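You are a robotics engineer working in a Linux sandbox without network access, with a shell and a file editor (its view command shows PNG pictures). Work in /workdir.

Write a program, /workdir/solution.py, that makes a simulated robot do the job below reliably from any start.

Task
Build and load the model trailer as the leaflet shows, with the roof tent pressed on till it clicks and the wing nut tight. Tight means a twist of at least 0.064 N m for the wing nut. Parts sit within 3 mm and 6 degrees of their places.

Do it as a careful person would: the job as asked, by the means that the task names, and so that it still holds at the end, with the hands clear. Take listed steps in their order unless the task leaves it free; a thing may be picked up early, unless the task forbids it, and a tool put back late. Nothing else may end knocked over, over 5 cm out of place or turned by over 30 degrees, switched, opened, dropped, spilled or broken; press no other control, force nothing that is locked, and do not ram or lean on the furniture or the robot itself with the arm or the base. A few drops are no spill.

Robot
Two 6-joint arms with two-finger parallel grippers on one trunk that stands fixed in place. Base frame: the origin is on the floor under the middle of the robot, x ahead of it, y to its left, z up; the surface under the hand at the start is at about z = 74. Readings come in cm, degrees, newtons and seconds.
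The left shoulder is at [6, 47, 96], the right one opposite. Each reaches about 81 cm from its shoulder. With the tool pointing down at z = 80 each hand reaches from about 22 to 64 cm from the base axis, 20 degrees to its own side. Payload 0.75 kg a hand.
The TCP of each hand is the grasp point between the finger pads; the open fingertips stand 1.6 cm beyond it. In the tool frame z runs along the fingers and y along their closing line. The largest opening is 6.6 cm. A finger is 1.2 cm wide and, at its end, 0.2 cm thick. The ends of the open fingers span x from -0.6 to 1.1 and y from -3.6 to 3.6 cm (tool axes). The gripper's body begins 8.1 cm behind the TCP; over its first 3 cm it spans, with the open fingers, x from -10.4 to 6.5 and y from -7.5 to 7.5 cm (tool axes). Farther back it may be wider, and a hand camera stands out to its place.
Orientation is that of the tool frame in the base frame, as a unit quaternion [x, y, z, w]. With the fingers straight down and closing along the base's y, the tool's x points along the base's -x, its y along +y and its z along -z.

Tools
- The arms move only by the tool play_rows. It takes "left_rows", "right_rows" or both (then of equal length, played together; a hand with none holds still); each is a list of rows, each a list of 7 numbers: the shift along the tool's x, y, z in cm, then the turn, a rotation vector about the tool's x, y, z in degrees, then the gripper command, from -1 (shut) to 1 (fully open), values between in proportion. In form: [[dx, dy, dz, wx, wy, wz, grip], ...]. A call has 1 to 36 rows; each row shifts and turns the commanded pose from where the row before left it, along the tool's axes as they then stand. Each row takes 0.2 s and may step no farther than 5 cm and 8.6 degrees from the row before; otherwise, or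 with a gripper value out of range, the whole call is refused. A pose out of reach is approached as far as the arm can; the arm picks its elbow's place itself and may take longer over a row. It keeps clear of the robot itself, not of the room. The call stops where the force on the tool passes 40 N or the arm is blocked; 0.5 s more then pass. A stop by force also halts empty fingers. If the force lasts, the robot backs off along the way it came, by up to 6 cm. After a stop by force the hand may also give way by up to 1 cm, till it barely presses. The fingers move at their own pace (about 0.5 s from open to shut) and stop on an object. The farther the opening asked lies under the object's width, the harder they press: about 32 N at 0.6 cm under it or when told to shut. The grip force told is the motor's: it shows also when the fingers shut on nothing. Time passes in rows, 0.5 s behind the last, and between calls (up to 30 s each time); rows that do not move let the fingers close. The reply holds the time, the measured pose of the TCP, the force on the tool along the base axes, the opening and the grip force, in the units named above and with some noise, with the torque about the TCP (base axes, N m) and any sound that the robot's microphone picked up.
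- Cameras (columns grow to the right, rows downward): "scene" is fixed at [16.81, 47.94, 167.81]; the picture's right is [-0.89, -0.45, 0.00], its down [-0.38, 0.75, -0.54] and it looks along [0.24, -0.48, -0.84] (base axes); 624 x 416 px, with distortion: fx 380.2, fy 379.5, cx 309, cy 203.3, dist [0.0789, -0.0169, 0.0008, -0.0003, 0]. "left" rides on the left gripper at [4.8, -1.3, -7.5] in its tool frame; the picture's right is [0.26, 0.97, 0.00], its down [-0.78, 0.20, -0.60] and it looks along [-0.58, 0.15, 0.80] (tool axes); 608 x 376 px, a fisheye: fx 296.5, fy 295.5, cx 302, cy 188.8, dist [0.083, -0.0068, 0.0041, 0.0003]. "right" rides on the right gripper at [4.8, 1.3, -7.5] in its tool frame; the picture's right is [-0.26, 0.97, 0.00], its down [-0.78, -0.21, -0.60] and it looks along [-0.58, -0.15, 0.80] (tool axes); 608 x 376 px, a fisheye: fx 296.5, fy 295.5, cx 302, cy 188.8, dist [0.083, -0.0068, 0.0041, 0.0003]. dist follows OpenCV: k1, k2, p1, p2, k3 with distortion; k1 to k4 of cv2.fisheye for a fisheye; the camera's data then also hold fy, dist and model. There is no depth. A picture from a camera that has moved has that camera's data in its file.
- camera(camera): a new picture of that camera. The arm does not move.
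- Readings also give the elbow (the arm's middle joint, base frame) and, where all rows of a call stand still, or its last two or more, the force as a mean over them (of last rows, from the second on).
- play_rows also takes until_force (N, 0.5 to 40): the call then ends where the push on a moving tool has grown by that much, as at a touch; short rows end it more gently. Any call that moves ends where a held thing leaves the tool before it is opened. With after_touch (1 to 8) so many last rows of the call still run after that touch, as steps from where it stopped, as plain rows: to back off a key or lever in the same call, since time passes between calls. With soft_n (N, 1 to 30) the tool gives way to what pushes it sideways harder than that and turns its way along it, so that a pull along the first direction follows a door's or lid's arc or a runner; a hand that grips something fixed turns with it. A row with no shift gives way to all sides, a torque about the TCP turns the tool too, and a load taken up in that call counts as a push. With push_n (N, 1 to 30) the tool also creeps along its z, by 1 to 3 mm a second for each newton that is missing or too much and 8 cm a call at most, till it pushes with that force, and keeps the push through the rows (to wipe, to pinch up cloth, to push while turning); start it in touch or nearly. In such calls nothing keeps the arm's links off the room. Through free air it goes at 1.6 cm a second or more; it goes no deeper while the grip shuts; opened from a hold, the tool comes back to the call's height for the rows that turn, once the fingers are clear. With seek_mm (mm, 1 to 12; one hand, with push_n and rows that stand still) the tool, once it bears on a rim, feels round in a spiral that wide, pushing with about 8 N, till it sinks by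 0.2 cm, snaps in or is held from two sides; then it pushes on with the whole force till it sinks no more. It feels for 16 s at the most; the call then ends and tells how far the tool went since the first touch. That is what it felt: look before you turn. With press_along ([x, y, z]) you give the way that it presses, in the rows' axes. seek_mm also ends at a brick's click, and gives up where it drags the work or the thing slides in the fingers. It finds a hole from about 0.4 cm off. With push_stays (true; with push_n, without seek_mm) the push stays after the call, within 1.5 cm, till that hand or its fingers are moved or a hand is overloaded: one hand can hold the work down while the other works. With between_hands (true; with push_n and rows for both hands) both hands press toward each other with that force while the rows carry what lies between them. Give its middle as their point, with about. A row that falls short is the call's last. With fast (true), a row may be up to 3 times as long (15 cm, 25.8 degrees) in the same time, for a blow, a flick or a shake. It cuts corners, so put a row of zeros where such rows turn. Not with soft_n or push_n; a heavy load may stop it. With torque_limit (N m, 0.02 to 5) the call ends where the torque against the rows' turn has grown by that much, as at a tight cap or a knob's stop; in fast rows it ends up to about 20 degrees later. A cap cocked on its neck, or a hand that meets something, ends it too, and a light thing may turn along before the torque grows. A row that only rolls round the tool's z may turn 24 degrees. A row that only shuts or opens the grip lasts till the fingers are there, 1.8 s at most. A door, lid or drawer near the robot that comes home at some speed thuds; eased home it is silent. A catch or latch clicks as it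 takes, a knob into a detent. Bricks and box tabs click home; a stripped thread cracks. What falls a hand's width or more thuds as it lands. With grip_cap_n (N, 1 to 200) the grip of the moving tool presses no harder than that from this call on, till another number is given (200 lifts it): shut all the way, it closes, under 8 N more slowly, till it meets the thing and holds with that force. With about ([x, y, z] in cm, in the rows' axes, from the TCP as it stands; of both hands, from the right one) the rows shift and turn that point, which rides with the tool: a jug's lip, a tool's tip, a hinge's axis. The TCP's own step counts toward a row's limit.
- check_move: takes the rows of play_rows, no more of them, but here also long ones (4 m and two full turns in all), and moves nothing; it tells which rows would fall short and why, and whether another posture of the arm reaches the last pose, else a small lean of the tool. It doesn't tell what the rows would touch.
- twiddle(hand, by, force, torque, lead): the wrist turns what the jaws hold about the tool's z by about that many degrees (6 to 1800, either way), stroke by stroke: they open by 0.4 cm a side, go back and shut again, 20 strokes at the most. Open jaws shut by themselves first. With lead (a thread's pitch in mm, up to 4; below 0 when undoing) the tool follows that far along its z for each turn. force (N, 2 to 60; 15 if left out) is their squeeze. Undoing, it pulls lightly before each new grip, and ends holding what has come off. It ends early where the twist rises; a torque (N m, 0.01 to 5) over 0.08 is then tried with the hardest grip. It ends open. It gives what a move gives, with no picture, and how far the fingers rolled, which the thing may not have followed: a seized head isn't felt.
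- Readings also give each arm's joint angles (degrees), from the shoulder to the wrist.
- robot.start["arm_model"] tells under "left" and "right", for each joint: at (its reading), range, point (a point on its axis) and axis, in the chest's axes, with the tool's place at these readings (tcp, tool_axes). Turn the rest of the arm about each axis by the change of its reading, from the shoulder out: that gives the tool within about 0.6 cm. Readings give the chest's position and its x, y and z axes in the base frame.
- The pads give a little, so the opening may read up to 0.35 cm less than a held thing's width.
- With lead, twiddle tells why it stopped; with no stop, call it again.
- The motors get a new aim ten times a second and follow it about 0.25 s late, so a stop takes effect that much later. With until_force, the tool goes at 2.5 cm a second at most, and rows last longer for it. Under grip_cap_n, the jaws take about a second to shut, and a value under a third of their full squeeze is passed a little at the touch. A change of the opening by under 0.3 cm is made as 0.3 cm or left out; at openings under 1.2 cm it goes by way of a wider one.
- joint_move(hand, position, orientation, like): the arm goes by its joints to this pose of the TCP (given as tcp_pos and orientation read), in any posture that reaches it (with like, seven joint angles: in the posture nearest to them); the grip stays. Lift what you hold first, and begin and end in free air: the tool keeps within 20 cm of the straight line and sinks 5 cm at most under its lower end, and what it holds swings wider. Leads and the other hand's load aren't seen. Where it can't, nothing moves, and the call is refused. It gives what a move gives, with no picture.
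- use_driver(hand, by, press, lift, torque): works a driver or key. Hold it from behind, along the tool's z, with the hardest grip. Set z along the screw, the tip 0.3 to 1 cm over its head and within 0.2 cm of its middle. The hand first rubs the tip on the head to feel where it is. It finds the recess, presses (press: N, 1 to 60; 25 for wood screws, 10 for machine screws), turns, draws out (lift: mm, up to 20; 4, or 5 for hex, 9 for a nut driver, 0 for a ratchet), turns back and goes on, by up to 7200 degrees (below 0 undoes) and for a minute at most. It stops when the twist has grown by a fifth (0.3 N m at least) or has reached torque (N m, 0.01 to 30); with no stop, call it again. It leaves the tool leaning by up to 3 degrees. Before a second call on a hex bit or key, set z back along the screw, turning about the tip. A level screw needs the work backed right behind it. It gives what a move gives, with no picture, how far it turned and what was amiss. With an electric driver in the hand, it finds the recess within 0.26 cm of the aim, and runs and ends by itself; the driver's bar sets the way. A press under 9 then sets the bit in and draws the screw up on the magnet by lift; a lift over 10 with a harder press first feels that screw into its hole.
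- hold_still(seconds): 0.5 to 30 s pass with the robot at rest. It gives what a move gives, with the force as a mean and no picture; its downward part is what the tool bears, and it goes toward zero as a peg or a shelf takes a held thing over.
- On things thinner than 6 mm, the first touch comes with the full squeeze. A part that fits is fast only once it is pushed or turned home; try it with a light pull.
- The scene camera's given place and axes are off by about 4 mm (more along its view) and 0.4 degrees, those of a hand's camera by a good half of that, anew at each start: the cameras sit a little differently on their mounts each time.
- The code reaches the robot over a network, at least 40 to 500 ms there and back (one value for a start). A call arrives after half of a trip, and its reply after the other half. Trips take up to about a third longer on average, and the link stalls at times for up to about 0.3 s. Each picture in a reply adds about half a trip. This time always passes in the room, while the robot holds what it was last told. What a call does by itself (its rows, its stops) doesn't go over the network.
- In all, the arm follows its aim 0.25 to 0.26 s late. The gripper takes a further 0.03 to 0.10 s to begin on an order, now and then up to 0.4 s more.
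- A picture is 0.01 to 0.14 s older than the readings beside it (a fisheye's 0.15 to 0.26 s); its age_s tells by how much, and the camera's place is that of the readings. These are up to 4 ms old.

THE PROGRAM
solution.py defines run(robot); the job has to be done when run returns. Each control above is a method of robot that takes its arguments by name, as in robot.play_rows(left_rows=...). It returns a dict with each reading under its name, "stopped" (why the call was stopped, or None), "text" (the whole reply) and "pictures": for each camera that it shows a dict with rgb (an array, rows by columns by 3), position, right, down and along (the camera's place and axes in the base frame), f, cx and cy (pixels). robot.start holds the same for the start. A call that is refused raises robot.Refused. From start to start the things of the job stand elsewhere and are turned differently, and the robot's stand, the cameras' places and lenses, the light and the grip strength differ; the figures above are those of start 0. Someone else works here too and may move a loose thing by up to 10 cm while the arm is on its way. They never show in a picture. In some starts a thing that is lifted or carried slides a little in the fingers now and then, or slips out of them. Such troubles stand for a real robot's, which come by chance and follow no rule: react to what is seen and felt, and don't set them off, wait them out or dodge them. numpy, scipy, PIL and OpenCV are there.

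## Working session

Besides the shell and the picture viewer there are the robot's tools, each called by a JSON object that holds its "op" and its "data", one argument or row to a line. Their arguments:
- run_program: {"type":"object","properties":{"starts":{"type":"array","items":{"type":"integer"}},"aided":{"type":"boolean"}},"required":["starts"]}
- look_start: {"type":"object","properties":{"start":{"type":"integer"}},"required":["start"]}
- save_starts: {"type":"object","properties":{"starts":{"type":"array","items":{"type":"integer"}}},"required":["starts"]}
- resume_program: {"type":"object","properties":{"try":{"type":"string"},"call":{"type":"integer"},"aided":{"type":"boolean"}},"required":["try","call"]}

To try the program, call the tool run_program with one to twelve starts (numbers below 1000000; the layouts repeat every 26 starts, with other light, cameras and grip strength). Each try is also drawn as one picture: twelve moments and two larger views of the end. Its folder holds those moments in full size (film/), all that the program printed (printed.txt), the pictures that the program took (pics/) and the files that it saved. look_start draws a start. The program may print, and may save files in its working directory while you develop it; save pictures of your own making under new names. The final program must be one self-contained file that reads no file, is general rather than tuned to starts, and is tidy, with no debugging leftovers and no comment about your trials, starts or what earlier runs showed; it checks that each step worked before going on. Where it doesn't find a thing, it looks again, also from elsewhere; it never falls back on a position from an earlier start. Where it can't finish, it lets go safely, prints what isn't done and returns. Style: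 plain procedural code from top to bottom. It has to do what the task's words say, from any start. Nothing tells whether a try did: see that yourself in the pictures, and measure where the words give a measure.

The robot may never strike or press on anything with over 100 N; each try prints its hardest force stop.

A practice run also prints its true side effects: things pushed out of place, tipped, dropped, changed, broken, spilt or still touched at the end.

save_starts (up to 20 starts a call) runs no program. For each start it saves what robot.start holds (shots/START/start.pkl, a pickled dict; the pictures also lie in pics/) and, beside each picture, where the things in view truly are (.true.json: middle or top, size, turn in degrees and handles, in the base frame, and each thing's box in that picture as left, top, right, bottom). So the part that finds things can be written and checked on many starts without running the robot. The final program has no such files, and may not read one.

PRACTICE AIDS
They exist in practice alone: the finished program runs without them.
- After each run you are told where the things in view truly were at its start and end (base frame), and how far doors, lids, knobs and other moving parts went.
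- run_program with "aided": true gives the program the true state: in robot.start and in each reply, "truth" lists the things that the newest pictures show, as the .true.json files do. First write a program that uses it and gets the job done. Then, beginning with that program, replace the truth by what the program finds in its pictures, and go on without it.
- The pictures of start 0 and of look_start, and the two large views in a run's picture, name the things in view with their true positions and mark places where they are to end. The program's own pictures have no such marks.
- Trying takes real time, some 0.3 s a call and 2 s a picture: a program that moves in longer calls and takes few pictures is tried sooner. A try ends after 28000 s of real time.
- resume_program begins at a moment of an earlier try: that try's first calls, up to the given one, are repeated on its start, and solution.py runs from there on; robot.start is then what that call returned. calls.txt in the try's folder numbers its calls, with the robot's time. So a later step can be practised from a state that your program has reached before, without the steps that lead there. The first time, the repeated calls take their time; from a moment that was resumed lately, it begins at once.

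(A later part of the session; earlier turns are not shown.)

View /workdir/v/s0_scene.png

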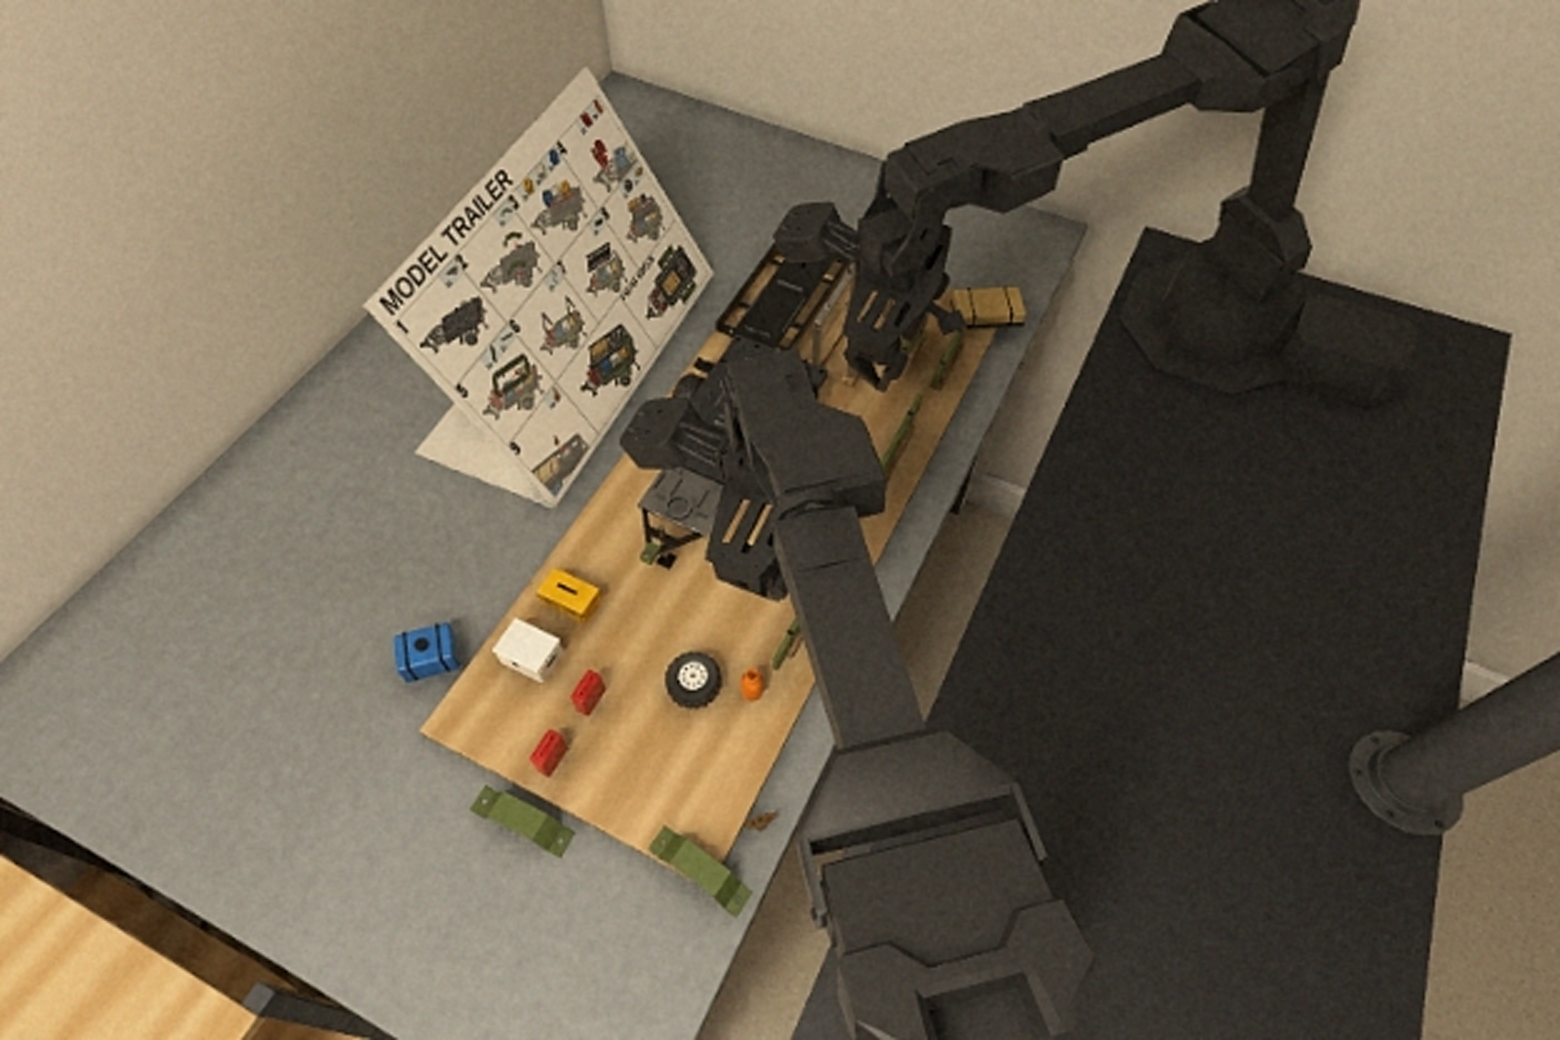

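View /workdir/v/s0_right.png

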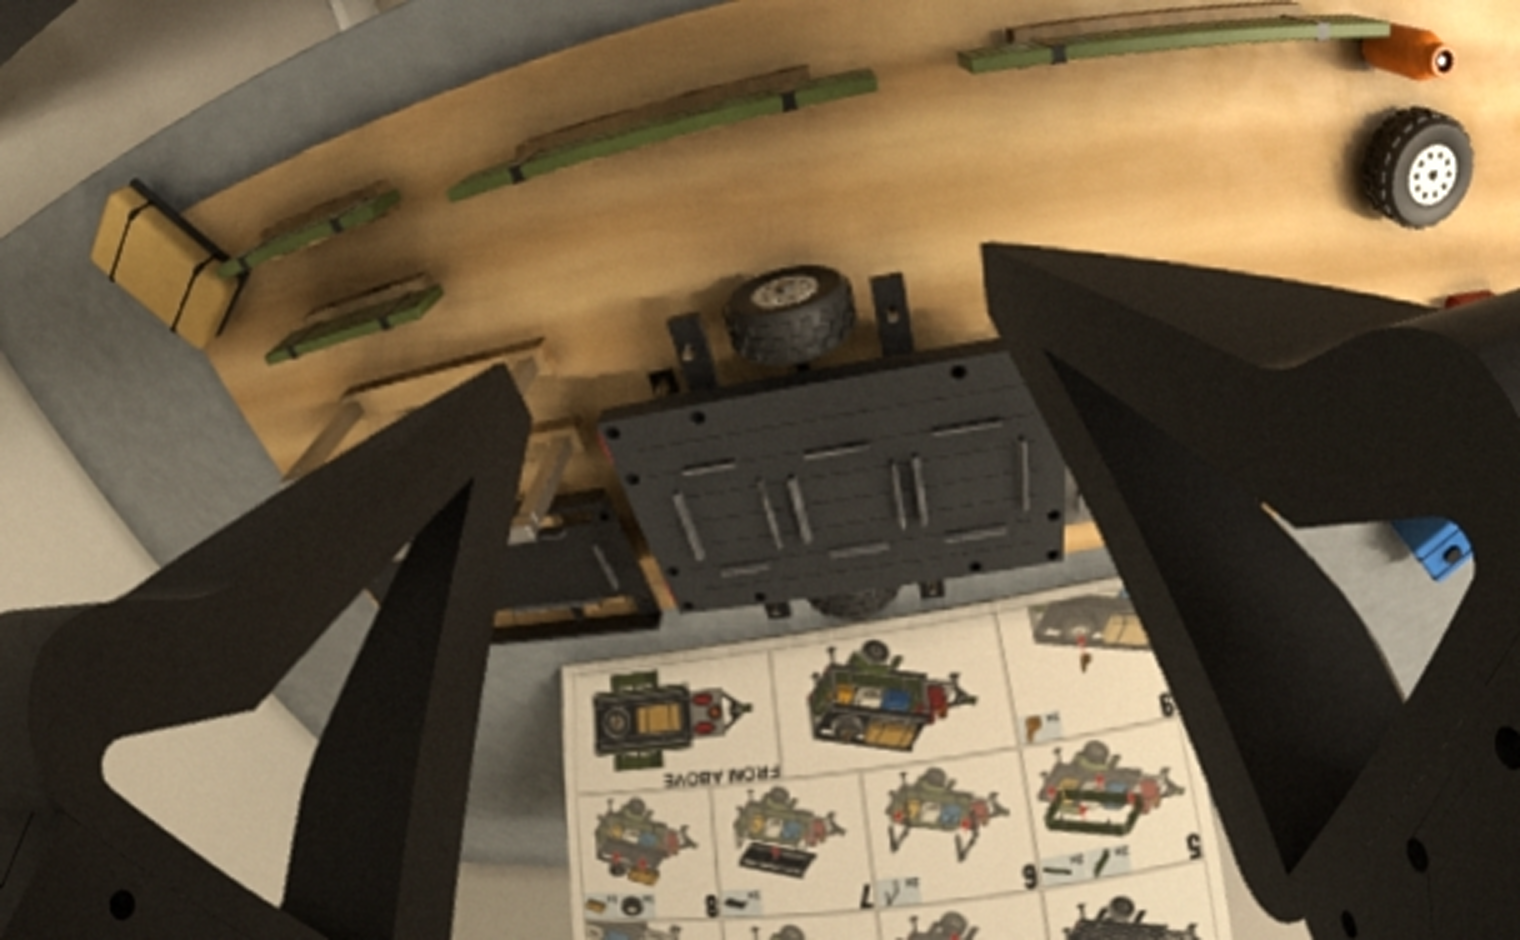

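View /workdir/v/s0_left.png

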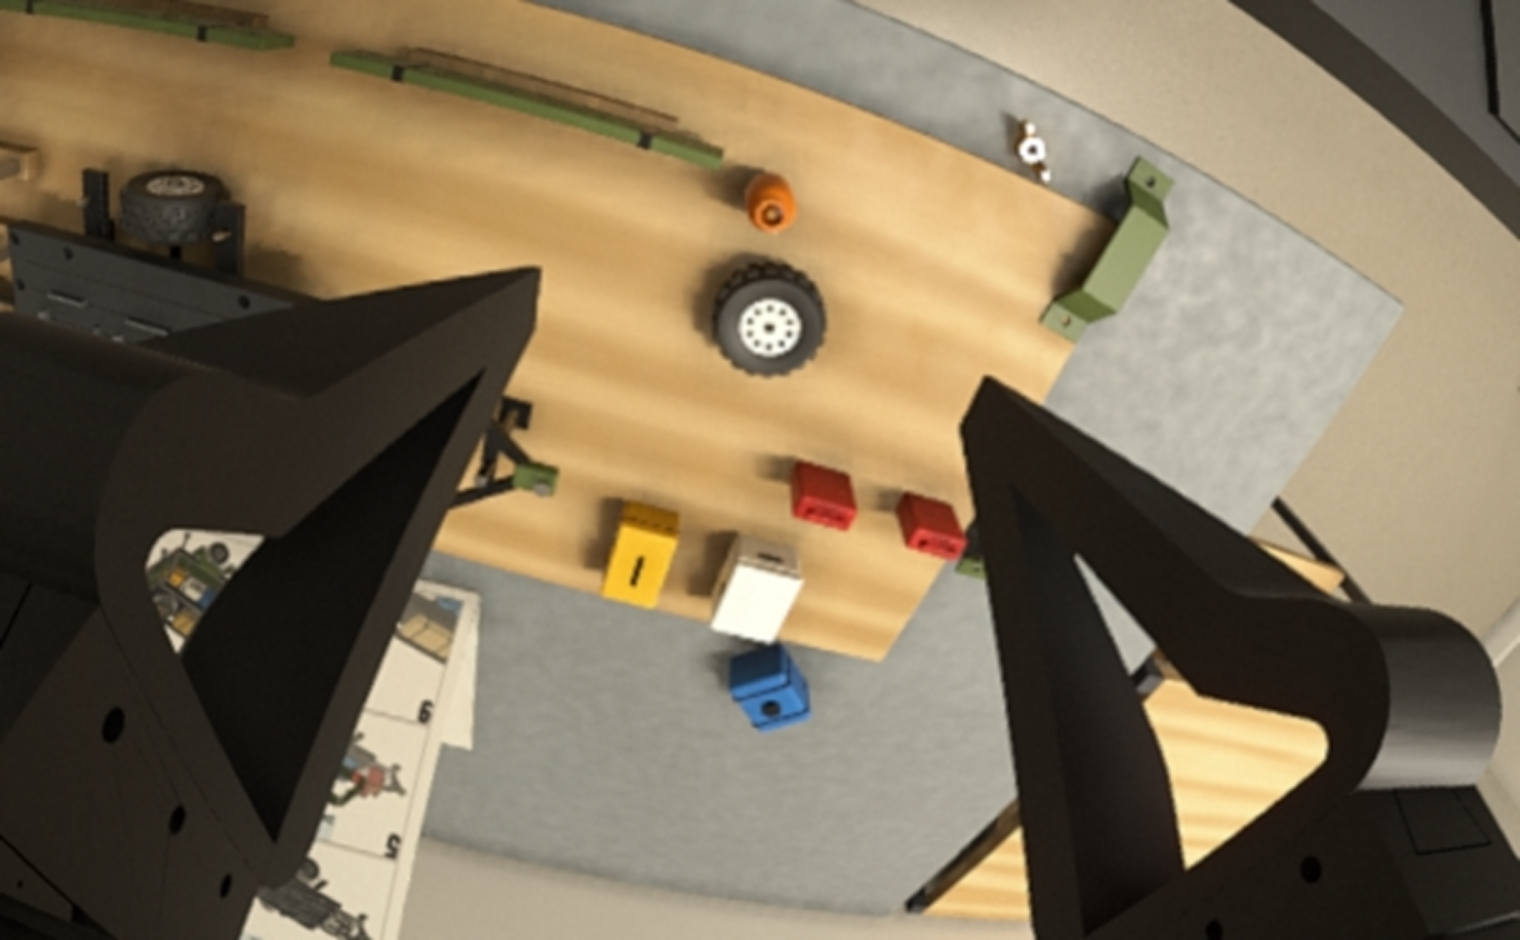

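```bash
cd /workdir; python3 -c "
import json,pickle
for s in range(26):
    T={}
    for c in ['scene','left','right']:
        for t in json.load(open(f'shots/{s}/pics/000_{c}.true.json'))['things']:
            T[(t['name'],tuple(t['centre']))]=t
    d=pickle.load(open(f'shots/{s}/start.pkl','rb'))
    print('--',s,'scene',d['pictures']['scene']['position'] if 'pictures' in d else d['scene']['position'],'sh',d['arm_model']['left']['point'][1],d['chest position'], d['left_tcp_pos'],d['right_tcp_pos'])
    if s<8:
      for k in sorted(T):
        t=T[k]; print('   ',t['name'],t['centre'],t['size'],t['yaw'],t['tilt'],t['foot_top_z'],{a:b for a,b in t.items() if a not in ('name','centre','size','yaw','tilt','foot_top_z','box')} or '')
"
python3 -c "
import cv2, numpy as np
for k in range(3):
    ims=[cv2.imread(f'/workdir/shots/{s}/pics/000_scene.png') for s in range(k*9,min(26,k*9+9))]
    ims=[cv2.resize(i,(624,416)) for i in ims]
    while len(ims)<9: ims.append(ims[0]*0)
    cv2.imwrite(f'/workdir/v/scenes{k}.png',np.vstack([np.hstack(ims[i*3:i*3+3]) for i in range(3)]))
"
```

```text
-- 0 scene [ 16.81  47.94 167.81] sh [6.0, 47.0, 0.0] [-0.0, 0.01, 96.01] [32.57, 13.56, 102.16] [33.42, -11.06, 100.11]
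    long side panel [33.5, -16.8, 77.0] [17.6, 0.6, 3.9] -90.0 0 [75.1, 79.0] 
    long side panel [33.5, 4.2, 77.0] [17.6, 0.6, 3.9] -90.0 0 [75.1, 79.0] 
    model cool box [57.0, 22.7, 76.6] [4.1, 5.5, 3.4] -90.0 0 [74.9, 78.3] 
    model fuel can [49.0, 23.9, 77.1] [3.4, 1.6, 4.5] -90.0 0 [74.9, 79.4] 
    model fuel can [49.0, 30.7, 77.1] [3.4, 1.6, 4.5] -90.0 0 [74.9, 79.4] 
    model gas bottle [34.8, 15.7, 77.1] [2.2, 2.2, 4.4] -174.0 0 [74.9, 79.3] 
    model mudguard [31.0, 33.2, 75.6] [10.2, 2.6, 2.2] -7.0 6 [74.0, 77.3] 
    model mudguard [48.5, 36.8, 75.1] [10.2, 2.6, 2.2] -179.0 0 [74.0, 76.2] 
    model tool chest [57.0, 15.4, 76.4] [3.4, 5.8, 3.1] -90.0 0 [74.9, 78.0] 
    model water tank [66.6, 27.2, 75.9] [4.2, 5.6, 3.9] -46.0 0 [74.0, 77.9] 
    rack hoop [43.0, -32.3, 79.8] [12.1, 0.9, 9.4] -90.0 0 [75.1, 84.5] 
    rack hoop [47.8, -32.3, 79.8] [12.1, 0.9, 9.4] -90.0 0 [75.1, 84.5] 
    roof rack [56.5, -35.8, 77.6] [20.2, 10.6, 3.5] -90.0 0 [75.9, 79.4] 
    short end panel [33.0, -34.3, 77.0] [10.0, 0.6, 3.9] -90.0 0 [75.1, 79.0] 
    short end panel [38.0, -34.3, 77.0] [10.0, 0.6, 3.9] -90.0 0 [75.1, 79.0] 
    trailer spare wheel [40.5, 17.7, 76.1] [5.7, 5.7, 2.4] -90.0 0 [74.9, 77.3] 
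-- 1 scene [-38.8  109.15 198.68] sh [6.0, 47.0, 0.0] [0.02, -0.01, 95.99] [29.24, 19.94, 112.0] [33.34, -11.43, 103.72]
    long side panel [33.5, -11.8, 77.0] [17.6, 0.6, 3.9] -90.0 0 [75.1, 79.0] 
    long side panel [33.5, 9.2, 77.0] [17.6, 0.6, 3.9] -90.0 0 [75.1, 79.0] 
    model cool box [57.0, 27.7, 76.6] [4.1, 5.5, 3.4] -90.0 0 [74.9, 78.3] 
    model fuel can [26.1, 26.3, 74.8] [3.4, 1.6, 4.5] -123.0 90 [74.0, 75.6] 
    model fuel can [43.6, 42.0, 76.2] [3.4, 1.6, 4.5] -22.0 0 [74.0, 78.5] 
    model gas bottle [49.0, 23.2, 77.1] [2.2, 2.2, 4.4] -90.0 0 [74.9, 79.3] 
    model mudguard [32.4, 40.0, 75.6] [10.2, 2.6, 2.2] -52.0 6 [74.0, 77.3] 
    model mudguard [41.5, 32.7, 76.0] [10.2, 2.6, 2.2] -90.0 0 [74.9, 77.1] 
    model tool chest [57.0, 20.4, 76.4] [3.4, 5.8, 3.1] -90.0 0 [74.9, 78.0] 
    model water tank [64.6, 27.6, 76.5] [4.2, 5.6, 3.9] 38.0 10 [74.0, 79.0] 
    rack hoop [43.0, -27.3, 79.8] [12.1, 0.9, 9.4] -90.0 0 [75.1, 84.5] 
    rack hoop [47.8, -27.3, 79.8] [12.1, 0.9, 9.4] -90.0 0 [75.1, 84.5] 
    roof rack [56.5, -30.8, 77.6] [20.2, 10.6, 3.5] -90.0 0 [75.9, 79.4] 
    short end panel [33.0, -29.3, 77.0] [10.0, 0.6, 3.9] -90.0 0 [75.1, 79.0] 
    short end panel [38.0, -29.3, 77.0] [10.0, 0.6, 3.9] -90.0 0 [75.1, 79.0] 
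    trailer spare wheel [40.5, 22.7, 76.1] [5.7, 5.7, 2.4] -90.0 0 [74.9, 77.3] 
-- 2 scene [  6.7   56.72 168.26] sh [6.0, 47.0, 0.0] [-0.01, -0.0, 95.99] [29.95, 18.78, 109.5] [28.36, -5.2, 107.73]
    long side panel [33.5, -11.8, 77.0] [17.6, 0.6, 3.9] -90.0 0 [75.1, 79.0] 
    long side panel [33.5, 9.2, 77.0] [17.6, 0.6, 3.9] -90.0 0 [75.1, 79.0] 
    model cool box [57.0, 27.7, 76.6] [4.1, 5.5, 3.4] -90.0 0 [74.9, 78.3] 
    model fuel can [32.1, 41.8, 76.2] [3.4, 1.6, 4.5] 117.0 0 [74.0, 78.5] 
    model fuel can [49.0, 28.9, 77.1] [3.4, 1.6, 4.5] -90.0 0 [74.9, 79.4] 
    model gas bottle [30.0, 23.3, 77.1] [2.2, 2.2, 4.4] 99.0 0 [74.9, 79.3] 
    model mudguard [31.7, 33.0, 75.6] [10.2, 2.6, 2.2] -2.0 6 [74.0, 77.3] 
    model mudguard [41.5, 32.7, 76.0] [10.2, 2.6, 2.2] -90.0 0 [74.9, 77.1] 
    model tool chest [57.0, 20.4, 76.4] [3.4, 5.8, 3.1] -90.0 0 [74.9, 78.0] 
    model water tank [66.5, 32.2, 75.9] [4.2, 5.6, 3.9] -159.0 0 [74.0, 77.9] 
    rack hoop [43.0, -27.3, 79.8] [12.1, 0.9, 9.4] -90.0 0 [75.1, 84.5] 
    rack hoop [47.8, -27.3, 79.8] [12.1, 0.9, 9.4] -90.0 0 [75.1, 84.5] 
    roof rack [56.5, -30.8, 77.6] [20.2, 10.6, 3.5] -90.0 0 [75.9, 79.4] 
    short end panel [33.0, -29.3, 77.0] [10.0, 0.6, 3.9] -90.0 0 [75.1, 79.0] 
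    short end panel [38.0, -29.3, 77.0] [10.0, 0.6, 3.9] -90.0 0 [75.1, 79.0] 
    trailer spare wheel [40.5, 22.7, 76.1] [5.7, 5.7, 2.4] -90.0 0 [74.9, 77.3] 
-- 3 scene [  5.57  75.68 187.1 ] sh [6.0, 47.0, 0.0] [-0.02, -0.01, 96.0] [33.05, 12.17, 100.19] [33.08, -12.19, 102.53]
    long side panel [33.5, -16.8, 77.0] [17.6, 0.6, 3.9] -90.0 0 [75.1, 79.0] 
    long side panel [33.5, 4.2, 77.0] [17.6, 0.6, 3.9] -90.0 0 [75.1, 79.0] 
    model cool box [57.0, 22.7, 76.6] [4.1, 5.5, 3.4] -90.0 0 [74.9, 78.3] 
    model fuel can [38.2, 36.9, 76.2] [3.4, 1.6, 4.5] -167.0 0 [74.0, 78.5] 
    model fuel can [46.7, 30.9, 77.1] [3.4, 1.6, 4.5] 26.0 0 [74.9, 79.4] 
    model gas bottle [35.2, 15.9, 77.1] [2.2, 2.2, 4.4] 175.0 0 [74.9, 79.3] 
    model mudguard [34.7, 26.0, 76.0] [10.2, 2.6, 2.2] -90.0 0 [74.9, 77.1] 
    model mudguard [41.5, 27.7, 76.0] [10.2, 2.6, 2.2] -90.0 0 [74.9, 77.1] 
    model tool chest [57.0, 15.4, 76.4] [3.4, 5.8, 3.1] -90.0 0 [74.9, 78.0] 
    model water tank [65.6, 22.7, 76.4] [4.2, 5.6, 3.9] 57.0 8 [74.0, 78.9] 
    rack hoop [43.0, -32.3, 79.8] [12.1, 0.9, 9.4] -90.0 0 [75.1, 84.5] 
    rack hoop [47.8, -32.3, 79.8] [12.1, 0.9, 9.4] -90.0 0 [75.1, 84.5] 
    roof rack [56.5, -35.8, 77.6] [20.2, 10.6, 3.5] -90.0 0 [75.9, 79.4] 
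    short end panel [33.0, -34.3, 77.0] [10.0, 0.6, 3.9] -90.0 0 [75.1, 79.0] 
    short end panel [38.0, -34.3, 77.0] [10.0, 0.6, 3.9] -90.0 0 [75.1, 79.0] 
    trailer spare wheel [40.5, 17.7, 76.1] [5.7, 5.7, 2.4] -90.0 0 [74.9, 77.3] 
-- 4 scene [-32.29  80.18 225.62] sh [6.0, 47.0, 0.0] [-0.01, 0.0, 95.99] [29.49, 19.66, 112.42] [33.69, -10.29, 104.25]
    long side panel [33.5, -11.8, 77.0] [17.6, 0.6, 3.9] -90.0 0 [75.1, 79.0] 
    long side panel [33.5, 9.2, 77.0] [17.6, 0.6, 3.9] -90.0 0 [75.1, 79.0] 
    model cool box [66.6, 31.6, 75.7] [4.1, 5.5, 3.4] 1.0 0 [74.0, 77.4] 
    model fuel can [42.4, 36.0, 77.1] [3.4, 1.6, 4.5] 97.0 0 [74.9, 79.4] 
    model fuel can [45.3, 41.1, 76.2] [3.4, 1.6, 4.5] -171.0 0 [74.0, 78.5] 
    model gas bottle [49.0, 23.2, 77.1] [2.2, 2.2, 4.4] -90.0 0 [74.9, 79.3] 
    model mudguard [32.0, 42.0, 75.1] [10.2, 2.6, 2.2] -1.0 0 [74.0, 76.2] 
    model mudguard [32.4, 32.5, 76.0] [10.2, 2.6, 2.2] 93.0 0 [74.9, 77.1] 
    model tool chest [57.0, 20.4, 76.4] [3.4, 5.8, 3.1] -90.0 0 [74.9, 78.0] 
    model water tank [57.0, 35.2, 76.8] [4.2, 5.6, 3.9] -90.0 0 [74.9, 78.8] 
    rack hoop [43.0, -27.3, 79.8] [12.1, 0.9, 9.4] -90.0 0 [75.1, 84.5] 
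    rack hoop [47.8, -27.3, 79.8] [12.1, 0.9, 9.4] -90.0 0 [75.1, 84.5] 
    roof rack [56.5, -30.8, 77.6] [20.2, 10.6, 3.5] -90.0 0 [75.9, 79.4] 
    short end panel [33.0, -29.3, 77.0] [10.0, 0.6, 3.9] -90.0 0 [75.1, 79.0] 
    short end panel [38.0, -29.3, 77.0] [10.0, 0.6, 3.9] -90.0 0 [75.1, 79.0] 
    trailer spare wheel [40.5, 22.7, 76.1] [5.7, 5.7, 2.4] -90.0 0 [74.9, 77.3] 
-- 5 scene [-28.6   78.33 218.32] sh [6.0, 47.0, 0.0] [0.01, -0.02, 95.99] [37.22, 18.82, 100.18] [32.72, -13.24, 104.53]
    long side panel [43.5, -11.8, 77.0] [17.6, 0.6, 3.9] -90.0 0 [75.1, 79.0] 
    long side panel [43.5, 9.2, 77.0] [17.6, 0.6, 3.9] -90.0 0 [75.1, 79.0] 
    model cool box [67.0, 27.7, 76.6] [4.1, 5.5, 3.4] -90.0 0 [74.9, 78.3] 
    model fuel can [40.0, 33.5, 77.1] [3.4, 1.6, 4.5] -157.0 0 [74.9, 79.4] 
    model fuel can [58.1, 38.6, 77.1] [3.4, 1.6, 4.5] -54.0 0 [74.9, 79.4] 
    model gas bottle [59.0, 23.2, 77.1] [2.2, 2.2, 4.4] -90.0 0 [74.9, 79.3] 
    model mudguard [44.5, 32.7, 76.0] [10.2, 2.6, 2.2] -90.0 0 [74.9, 77.1] 
    model mudguard [51.5, 32.7, 76.0] [10.2, 2.6, 2.2] -90.0 0 [74.9, 77.1] 
    model tool chest [67.0, 20.4, 76.4] [3.4, 5.8, 3.1] -90.0 0 [74.9, 78.0] 
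    model water tank [73.7, 34.1, 76.6] [4.2, 5.6, 3.9] -88.0 14 [74.0, 79.2] 
    rack hoop [53.0, -27.3, 79.8] [12.1, 0.9, 9.4] -90.0 0 [75.1, 84.5] 
    rack hoop [57.8, -27.3, 79.8] [12.1, 0.9, 9.4] -90.0 0 [75.1, 84.5] 
    roof rack [66.5, -30.8, 77.6] [20.2, 10.6, 3.5] -90.0 0 [75.9, 79.4] 
    short end panel [43.0, -29.3, 77.0] [10.0, 0.6, 3.9] -90.0 0 [75.1, 79.0] 
    short end panel [48.0, -29.3, 77.0] [10.0, 0.6, 3.9] -90.0 0 [75.1, 79.0] 
    trailer spare wheel [50.5, 22.7, 76.1] [5.7, 5.7, 2.4] -90.0 0 [74.9, 77.3] 
-- 6 scene [ 37.62  77.67 143.73] sh [6.0, 47.0, 0.0] [-0.0, 0.0, 95.99] [36.48, 20.32, 103.95] [33.48, -10.75, 100.14]
    long side panel [43.5, -11.8, 77.0] [17.6, 0.6, 3.9] -90.0 0 [75.1, 79.0] 
    long side panel [43.5, 9.2, 77.0] [17.6, 0.6, 3.9] -90.0 0 [75.1, 79.0] 
    model cool box [67.0, 27.7, 76.6] [4.1, 5.5, 3.4] -90.0 0 [74.9, 78.3] 
    model fuel can [35.6, 38.3, 74.8] [3.4, 1.6, 4.5] 68.0 90 [74.0, 75.6] 
    model fuel can [59.8, 36.6, 77.1] [3.4, 1.6, 4.5] 34.0 0 [74.9, 79.4] 
    model gas bottle [52.0, 42.0, 76.2] [2.2, 2.2, 4.4] 73.0 0 [74.0, 78.4] 
    model mudguard [44.5, 32.7, 76.0] [10.2, 2.6, 2.2] -90.0 0 [74.9, 77.1] 
    model mudguard [51.5, 32.7, 76.0] [10.2, 2.6, 2.2] -90.0 0 [74.9, 77.1] 
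    model tool chest [67.0, 20.4, 76.4] [3.4, 5.8, 3.1] -90.0 0 [74.9, 78.0] 
    model water tank [74.1, 35.2, 76.6] [4.2, 5.6, 3.9] -104.0 12 [74.0, 79.1] 
    rack hoop [53.0, -27.3, 79.8] [12.1, 0.9, 9.4] -90.0 0 [75.1, 84.5] 
    rack hoop [57.8, -27.3, 79.8] [12.1, 0.9, 9.4] -90.0 0 [75.1, 84.5] 
    roof rack [66.5, -30.8, 77.6] [20.2, 10.6, 3.5] -90.0 0 [75.9, 79.4] 
    short end panel [43.0, -29.3, 77.0] [10.0, 0.6, 3.9] -90.0 0 [75.1, 79.0] 
    short end panel [48.0, -29.3, 77.0] [10.0, 0.6, 3.9] -90.0 0 [75.1, 79.0] 
    trailer spare wheel [50.5, 22.7, 76.1] [5.7, 5.7, 2.4] -90.0 0 [74.9, 77.3] 
-- 7 scene [-14.04 101.53 211.25] sh [6.0, 47.0, 0.0] [-0.01, 0.02, 95.99] [27.4, 9.27, 108.0] [36.7, -19.88, 104.34]
    long side panel [33.5, -21.8, 77.0] [17.6, 0.6, 3.9] -90.0 0 [75.1, 79.0] 
    long side panel [33.5, -0.8, 77.0] [17.6, 0.6, 3.9] -90.0 0 [75.1, 79.0] 
    model cool box [57.0, 17.7, 76.6] [4.1, 5.5, 3.4] -90.0 0 [74.9, 78.3] 
    model fuel can [32.6, 20.9, 77.1] [3.4, 1.6, 4.5] 114.0 0 [74.9, 79.4] 
    model fuel can [48.6, 31.1, 76.2] [3.4, 1.6, 4.5] 146.0 0 [74.0, 78.5] 
    model gas bottle [34.5, 11.7, 77.1] [2.2, 2.2, 4.4] -11.0 0 [74.9, 79.3] 
    model mudguard [32.5, 31.9, 75.1] [10.2, 2.6, 2.2] -7.0 0 [74.0, 76.2] 
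    model mudguard [41.7, 30.4, 75.6] [10.2, 2.6, 2.2] 81.0 6 [74.0, 77.3] 
    model tool chest [57.0, 10.4, 76.4] [3.4, 5.8, 3.1] -90.0 0 [74.9, 78.0] 
    model water tank [65.2, 21.0, 76.5] [4.2, 5.6, 3.9] 52.0 9 [74.0, 78.9] 
    rack hoop [43.0, -37.3, 79.8] [12.1, 0.9, 9.4] -90.0 0 [75.1, 84.5] 
    rack hoop [47.8, -37.3, 79.8] [12.1, 0.9, 9.4] -90.0 0 [75.1, 84.5] 
    roof rack [56.5, -40.8, 77.6] [20.2, 10.6, 3.5] -90.0 0 [75.9, 79.4] 
    short end panel [33.0, -39.3, 77.0] [10.0, 0.6, 3.9] -90.0 0 [75.1, 79.0] 
    short end panel [38.0, -39.3, 77.0] [10.0, 0.6, 3.9] -90.0 0 [75.1, 79.0] 
    trailer spare wheel [40.5, 12.7, 76.1] [5.7, 5.7, 2.4] -90.0 0 [74.9, 77.3] 
-- 8 scene [-14.19  55.57 196.16] sh [6.0, 47.0, 0.0] [0.01, 0.0, 96.01] [30.81, 17.39, 109.31] [27.96, -6.92, 108.04]
-- 9 scene [ 32.03  76.42 146.75] sh [6.0, 47.0, 0.0] [0.01, -0.0, 96.0] [30.25, 18.3, 109.14] [33.46, -10.99, 100.11]
-- 10 scene [ 10.23  75.62 145.42] sh [6.0, 47.0, 0.0] [-0.03, 0.0, 96.0] [29.86, 19.01, 112.94] [34.89, -4.51, 99.98]
-- 11 scene [-34.79 115.97 182.78] sh [6.0, 47.0, 0.0] [-0.02, 0.01, 96.0] [33.69, 10.45, 104.49] [32.43, -13.84, 100.16]
-- 12 scene [  8.95  55.75 170.62] sh [6.0, 47.0, 0.0] [0.0, 0.0, 96.01] [31.22, 16.67, 106.07] [28.16, -6.02, 105.55]
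-- 13 scene [-47.07  83.21 216.73] sh [6.0, 47.0, 0.0] [0.01, -0.0, 96.02] [32.07, 14.82, 102.87] [34.2, -8.51, 100.07]
-- 14 scene [ 21.89 -35.75 185.74] sh [6.0, 47.0, 0.0] [0.01, 0.01, 95.99] [32.39, 13.98, 102.24] [33.85, -9.94, 104.15]
-- 15 scene [ 12.87  68.55 201.55] sh [6.0, 47.0, 0.0] [-0.01, -0.01, 95.99] [34.75, 23.25, 107.75] [27.04, -10.04, 105.66]
-- 16 scene [  7.47  44.69 165.01] sh [6.0, 47.0, 0.0] [0.01, 0.0, 96.0] [32.37, 14.02, 102.18] [25.94, -12.72, 107.27]
-- 17 scene [-28.11  44.08 141.02] sh [6.0, 47.0, 0.0] [-0.01, -0.01, 96.0] [30.19, 18.37, 110.22] [27.23, -9.54, 107.46]
-- 18 scene [-32.08 106.97 188.49] sh [6.0, 47.0, 0.0] [-0.02, 0.01, 96.0] [27.3, 9.38, 108.03] [33.28, -11.66, 102.88]
-- 19 scene [-31.84  61.8  177.3 ] sh [6.0, 47.0, 0.0] [0.01, -0.01, 96.0] [34.09, 8.71, 102.24] [32.48, -13.75, 104.33]
-- 20 scene [-29.95  99.08 209.57] sh [6.0, 47.0, 0.0] [0.0, -0.0, 96.02] [26.19, 12.34, 108.5] [27.16, -9.63, 106.27]
-- 21 scene [ 20.04 -25.95 185.06] sh [6.0, 47.0, 0.0] [0.01, 0.02, 96.01] [29.18, 20.11, 112.79] [33.74, -10.25, 100.12]
-- 22 scene [-10.56  62.17 200.07] sh [6.0, 47.0, 0.0] [0.01, -0.01, 96.01] [29.66, 19.36, 111.6] [33.92, -9.74, 104.62]
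-- 23 scene [-12.65  73.51 229.72] sh [6.0, 47.0, 0.0] [-0.0, -0.02, 95.99] [33.73, 10.23, 100.07] [31.93, -15.0, 105.59]
-- 24 scene [-27.92 113.62 199.42] sh [6.0, 47.0, 0.0] [0.01, 0.0, 96.0] [29.37, 19.78, 112.89] [33.8, -9.89, 100.09]
-- 25 scene [ 16.9  109.46 167.4 ] sh [6.0, 47.0, 0.0] [0.0, 0.0, 96.0] [43.18, 33.96, 104.46] [34.66, -6.41, 103.53]
```

View /workdir/v/scenes0.png

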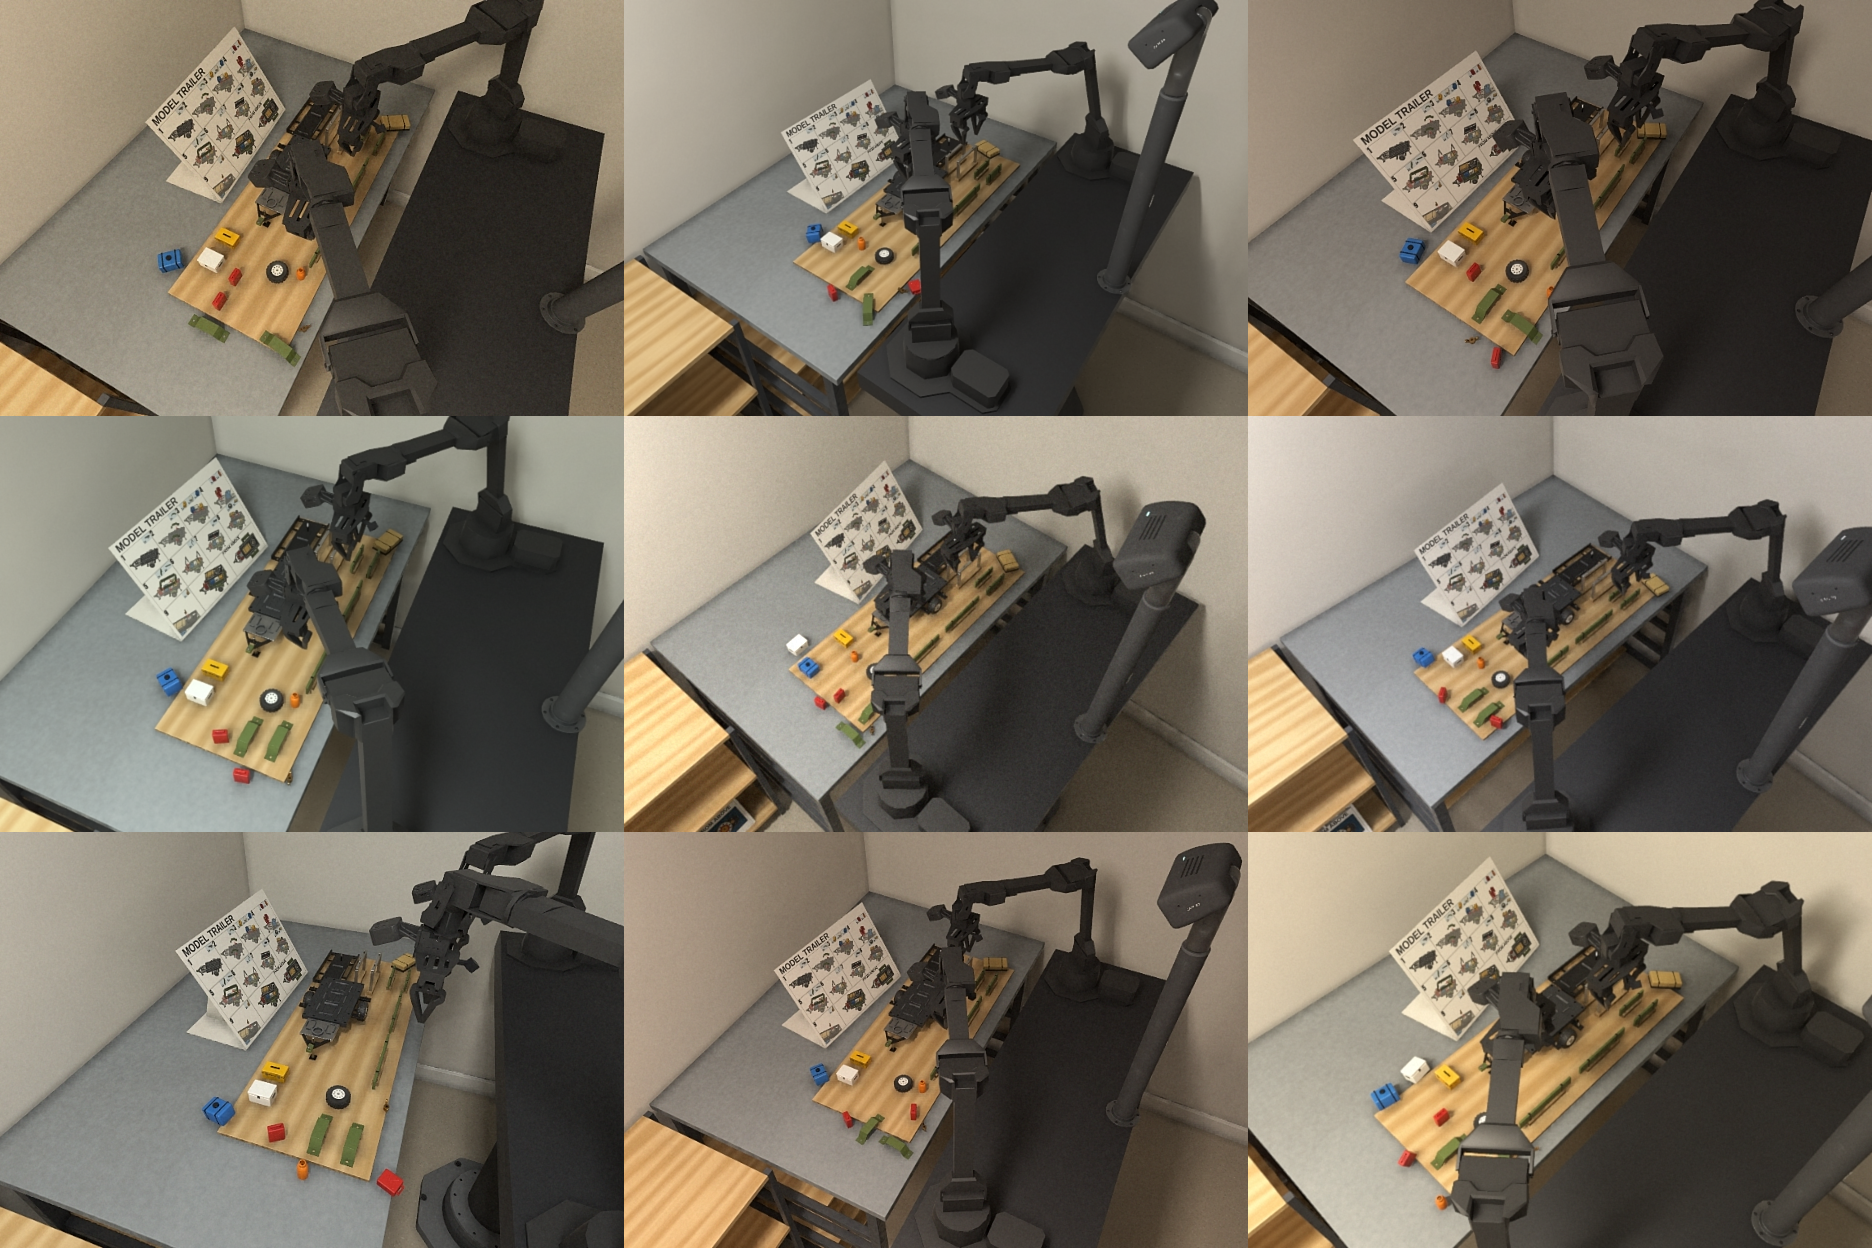

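```bash
cd /workdir; cat > lay.py <<'E'
import json,pickle,collections
names=collections.Counter()
for s in range(26):
    T={}
    for c in ['scene','left','right']:
        for t in json.load(open(f'shots/{s}/pics/000_{c}.true.json'))['things']:
            T[(t['name'],tuple(t['centre']))]=t
    for k in T: names[k[0]]+=1
    r=[t for t in T.values() if t['name']=='roof rack']
    o=(r[0]['centre'][0]-56.5,r[0]['centre'][1]+35.8) if r else (0,0)
    out=[]
    for k in sorted(T):
        t=T[k]
        if t['yaw']==-90 and t['tilt']==0 and t['name'] in('long side panel','short end panel','rack hoop','roof rack'): continue
        out.append('%s(%.0f,%.0f,%.1f y%d%s)'%(t['name'].split()[-1],t['centre'][0],t['centre'][1],t['foot_top_z'][0],t['yaw'],' T%d'%t['tilt'] if t['tilt'] else ''))
    print(s,'off %.1f %.1f'%o,' '.join(out))
print(names)
E
python3 lay.py
```

```text
0 off 0.0 0.0 box(57,23,74.9 y-90) can(49,24,74.9 y-90) can(49,31,74.9 y-90) bottle(35,16,74.9 y-174) mudguard(31,33,74.0 y-7 T6) mudguard(48,37,74.0 y-179) chest(57,15,74.9 y-90) tank(67,27,74.0 y-46) wheel(40,18,74.9 y-90)
1 off 0.0 5.0 box(57,28,74.9 y-90) can(26,26,74.0 y-123 T90) can(44,42,74.0 y-22) bottle(49,23,74.9 y-90) mudguard(32,40,74.0 y-52 T6) mudguard(42,33,74.9 y-90) chest(57,20,74.9 y-90) tank(65,28,74.0 y38 T10) wheel(40,23,74.9 y-90)
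2 off 0.0 5.0 box(57,28,74.9 y-90) can(32,42,74.0 y117) can(49,29,74.9 y-90) bottle(30,23,74.9 y99) mudguard(32,33,74.0 y-2 T6) mudguard(42,33,74.9 y-90) chest(57,20,74.9 y-90) tank(66,32,74.0 y-159) wheel(40,23,74.9 y-90)
3 off 0.0 0.0 box(57,23,74.9 y-90) can(38,37,74.0 y-167) can(47,31,74.9 y26) bottle(35,16,74.9 y175) mudguard(35,26,74.9 y-90) mudguard(42,28,74.9 y-90) chest(57,15,74.9 y-90) tank(66,23,74.0 y57 T8) wheel(40,18,74.9 y-90)
4 off 0.0 5.0 box(67,32,74.0 y1) can(42,36,74.9 y97) can(45,41,74.0 y-171) bottle(49,23,74.9 y-90) mudguard(32,42,74.0 y-1) mudguard(32,32,74.9 y93) chest(57,20,74.9 y-90) tank(57,35,74.9 y-90) wheel(40,23,74.9 y-90)
5 off 10.0 5.0 box(67,28,74.9 y-90) can(40,34,74.9 y-157) can(58,39,74.9 y-54) bottle(59,23,74.9 y-90) mudguard(44,33,74.9 y-90) mudguard(52,33,74.9 y-90) chest(67,20,74.9 y-90) tank(74,34,74.0 y-88 T14) wheel(50,23,74.9 y-90)
6 off 10.0 5.0 box(67,28,74.9 y-90) can(36,38,74.0 y68 T90) can(60,37,74.9 y34) bottle(52,42,74.0 y73) mudguard(44,33,74.9 y-90) mudguard(52,33,74.9 y-90) chest(67,20,74.9 y-90) tank(74,35,74.0 y-104 T12) wheel(50,23,74.9 y-90)
7 off 0.0 -5.0 box(57,18,74.9 y-90) can(33,21,74.9 y114) can(49,31,74.0 y146) bottle(34,12,74.9 y-11) mudguard(32,32,74.0 y-7) mudguard(42,30,74.0 y81 T6) chest(57,10,74.9 y-90) tank(65,21,74.0 y52 T9) wheel(40,13,74.9 y-90)
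8 off 0.0 5.0 box(65,25,74.0 y10 T16) can(47,41,74.0 y-77 T21) can(49,29,74.9 y-90) bottle(34,42,74.0 y90) mudguard(30,27,74.0 y-49 T6) mudguard(42,33,74.9 y-90) chest(57,20,74.9 y-90) tank(64,34,74.0 y-13 T15) wheel(40,23,74.9 y-90)
9 off 0.0 5.0 box(57,28,74.9 y-90) can(33,23,74.9 y-106) can(42,36,74.9 y-14) bottle(49,23,74.9 y-90) mudguard(34,33,74.9 y-90) mudguard(35,41,74.0 y5) chest(57,20,74.9 y-90) tank(65,34,74.0 y-74 T10) wheel(40,23,74.9 y-90)
10 off 0.0 5.0 box(67,26,74.0 y135) can(28,42,74.0 y41 T90) can(50,38,74.9 y-15) bottle(49,23,74.9 y-90) mudguard(31,30,74.0 y23 T6) mudguard(43,40,74.0 y60 T6) chest(57,20,74.9 y-90) tank(57,35,74.9 y-90) wheel(40,23,74.9 y-90)
11 off 0.0 -5.0 box(65,17,74.0 y-135 T9) can(38,27,74.9 y78) can(49,19,74.9 y-90) bottle(27,24,73.7 y92 T90) mudguard(31,31,74.0 y120 T6) mudguard(42,23,74.9 y-90) chest(57,10,74.9 y-90) tank(66,26,74.0 y97) wheel(40,13,74.9 y-90)
12 off 0.0 5.0 box(67,30,74.0 y173) can(26,36,74.0 y125 T90) can(36,23,74.9 y95) bottle(49,23,74.9 y-90) mudguard(32,30,74.0 y179 T6) mudguard(35,41,74.0 y81 T6) chest(57,20,74.9 y-90) tank(57,35,74.9 y-90) wheel(40,23,74.9 y-90)
13 off 0.0 5.0 box(67,28,74.0 y-151) can(49,29,74.9 y-90) can(49,36,74.9 y-90) bottle(45,41,74.0 y-83) mudguard(29,36,74.0 y-79 T6) mudguard(40,42,74.0 y82 T6) chest(57,20,74.9 y-90) tank(57,35,74.9 y-90) wheel(40,23,74.9 y-90)
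14 off 0.0 0.0 box(65,26,74.0 y123 T10) can(30,36,74.0 y89 T18) can(49,37,74.0 y178) bottle(49,18,74.9 y-90) mudguard(34,28,74.9 y-90) mudguard(42,28,74.9 y-90) chest(57,15,74.9 y-90) tank(57,30,74.9 y-90) wheel(40,18,74.9 y-90)
15 off 10.0 5.0 box(67,28,74.9 y-90) can(45,25,74.9 y80) can(59,42,74.0 y127) bottle(59,23,74.9 y-90) mudguard(44,34,74.9 y-81) mudguard(52,33,74.9 y-90) chest(67,20,74.9 y-90) tank(75,34,74.0 y-9 T15) wheel(50,23,74.9 y-90)
16 off 5.0 0.0 box(69,30,74.0 y-119 T13) can(54,24,74.9 y-90) can(54,31,74.9 y-90) bottle(54,18,74.9 y-90) mudguard(40,28,74.9 y-90) mudguard(48,36,74.0 y-51 T6) chest(62,15,74.9 y-90) tank(71,21,74.0 y-179) wheel(33,27,73.8 y21 T13)
17 off 0.0 5.0 box(57,28,74.9 y-90) can(41,36,74.9 y-180) can(49,29,74.9 y-90) bottle(49,37,74.9 y173) mudguard(28,37,74.0 y-96 T21) mudguard(47,42,74.0 y-175) chest(57,20,74.9 y-90) tank(57,35,74.9 y-90) wheel(40,23,74.9 y-90)
18 off 5.0 -5.0 box(72,21,74.0 y151) can(52,29,74.9 y42) can(54,19,74.9 y-90) bottle(46,32,74.0 y-44) mudguard(37,22,74.0 y156 T6) mudguard(46,23,74.9 y-90) chest(62,10,74.9 y-90) tank(62,25,74.9 y-90) wheel(46,13,74.9 y-90)
19 off 0.0 -5.0 box(67,20,74.0 y134) can(40,31,74.0 y-174) can(42,26,74.9 y83) bottle(49,13,74.9 y-90) mudguard(34,28,74.0 y96 T6) mudguard(49,31,74.0 y71 T6) chest(57,10,74.9 y-90) tank(57,25,74.9 y-90) wheel(40,13,74.9 y-90)
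20 off 5.0 5.0 box(69,22,74.0 y-173 T16) can(51,36,74.9 y118) can(54,29,74.9 y-90) bottle(54,23,74.9 y-90) mudguard(37,39,74.0 y-142 T6) mudguard(46,33,74.9 y-90) chest(62,20,74.9 y-90) tank(70,35,74.0 y-87 T11) wheel(46,23,74.9 y-90)
21 off 0.0 5.0 box(65,25,74.0 y86 T11) can(40,42,74.0 y-32) can(48,43,74.0 y-141 T90) bottle(35,28,74.9 y146) mudguard(32,39,74.0 y147 T6) mudguard(42,33,74.9 y-90) chest(64,16,74.0 y-6 T19) tank(57,35,74.9 y-90) wheel(40,23,74.9 y-90)
22 off 0.0 5.0 box(67,26,74.0 y-7) can(31,41,74.0 y67 T22) can(49,29,74.9 y-90) bottle(49,23,74.9 y-90) mudguard(28,27,74.0 y99 T6) mudguard(46,40,74.0 y-23 T6) chest(57,20,74.9 y-90) tank(57,35,74.9 y-90) wheel(40,23,74.9 y-90)
23 off 5.0 -5.0 box(70,16,74.0 y72 T10) can(52,29,74.9 y-49) can(54,19,74.9 y-90) bottle(47,32,74.0 y84) mudguard(38,28,74.0 y-70 T6) mudguard(46,23,74.9 y-90) chest(62,10,74.9 y-90) tank(69,25,74.0 y138 T11) wheel(46,13,74.9 y-90)
24 off 0.0 5.0 box(57,28,74.9 y-90) can(49,29,74.9 y-90) can(49,36,74.9 y-90) bottle(49,23,74.9 y-90) mudguard(34,40,74.0 y20 T6) mudguard(46,42,74.0 y12) chest(57,20,74.9 y-90) tank(67,33,74.0 y123) wheel(31,25,74.9 y-175)
25 off 0.0 5.0 box(66,28,74.0 y-88) can(35,42,74.0 y-94) can(49,36,74.9 y172) bottle(26,30,73.6 y102 T90) mudguard(34,33,74.9 y-90) mudguard(42,33,74.9 y-90) chest(57,20,74.9 y-90) tank(57,35,74.9 y-90) wheel(40,23,74.9 y-90)
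Counter({'model fuel can': 52, 'model mudguard': 52, 'long side panel': 52, 'short end panel': 52, 'rack hoop': 52, 'model water tank': 26, 'model cool box': 26, 'model tool chest': 26, 'model gas bottle': 26, 'roof rack': 26, 'trailer spare wheel': 26})
```

```bash
cd /workdir; cat > solution.py <<'E'
import os, time, sys
import numpy as np
from scipy.spatial.transform import Rotation as Ro

def pose(r, h):
    return np.array(r[h+'_tcp_pos']), Ro.from_quat(r[h+'_orientation']).as_matrix()

def rows_to(p0, R0, p1, R1, g, step=4.0, ang=8.0):
    rv = Ro.from_matrix(R0.T @ R1).as_rotvec()
    n = int(max(1, np.ceil(np.linalg.norm(p1-p0)/step), np.ceil(np.degrees(np.linalg.norm(rv))/ang)))
    rows = []; R = R0
    for i in range(n):
        rows.append(list(R.T @ (p1-p0)/n) + list(np.degrees(rv)/n) + [g])
        R = R @ Ro.from_rotvec(rv/n).as_matrix()
    return rows

DOWN = np.diag([-1., 1, -1])
def ori(yaw, tilt):
    return Ro.from_euler('z', yaw, degrees=True).as_matrix() @ Ro.from_euler('y', -tilt, degrees=True).as_matrix() @ DOWN

def run(robot):
    print(os.getcwd(), sys.version, os.cpu_count(), [a for a in dir(robot) if not a.startswith('_')])
    r = robot.start
    print(r.keys())
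    cmd = {h: pose(r, h) for h in ('left', 'right')}
    def go(h, p, R, g=1):
        p = np.array(p, float)
        t = time.time()
        r = robot.play_rows(**{h+'_rows': rows_to(*cmd[h], p, R, g)})
        cmd[h] = (p, R)
        q, Q = pose(r, h)
        print(h, p, 'err', (q-p).round(2), np.degrees(Ro.from_matrix(Q @ R.T).as_rotvec()).round(1), r['stopped'], r[h+'_wrist_force'], r[h+'_joint angles'], list(r['pictures']), 'sim t', r['time'], 'real', round(time.time()-t, 1))
        return r
    r = go('left', [30, 35, 100], ori(0, 0))
    print(r['text'])
    for p, y, t in [([50, -8, 98], 0, 20), ([58, -2, 98], 0, 30), ([58, -12, 98], 0, 30), ([58, -2, 92], 0, 30), ([58, -12, 92], 0, 30), ([45, -8, 95], 0, 0)]:
        r = go('right', p, ori(y, t))
        t = time.time(); c = robot.camera(camera='right'); print('cam', c.keys(), time.time()-t)
    print(c['text'])
    c = robot.camera(camera='scene')
E
```

```text
(no output)
```

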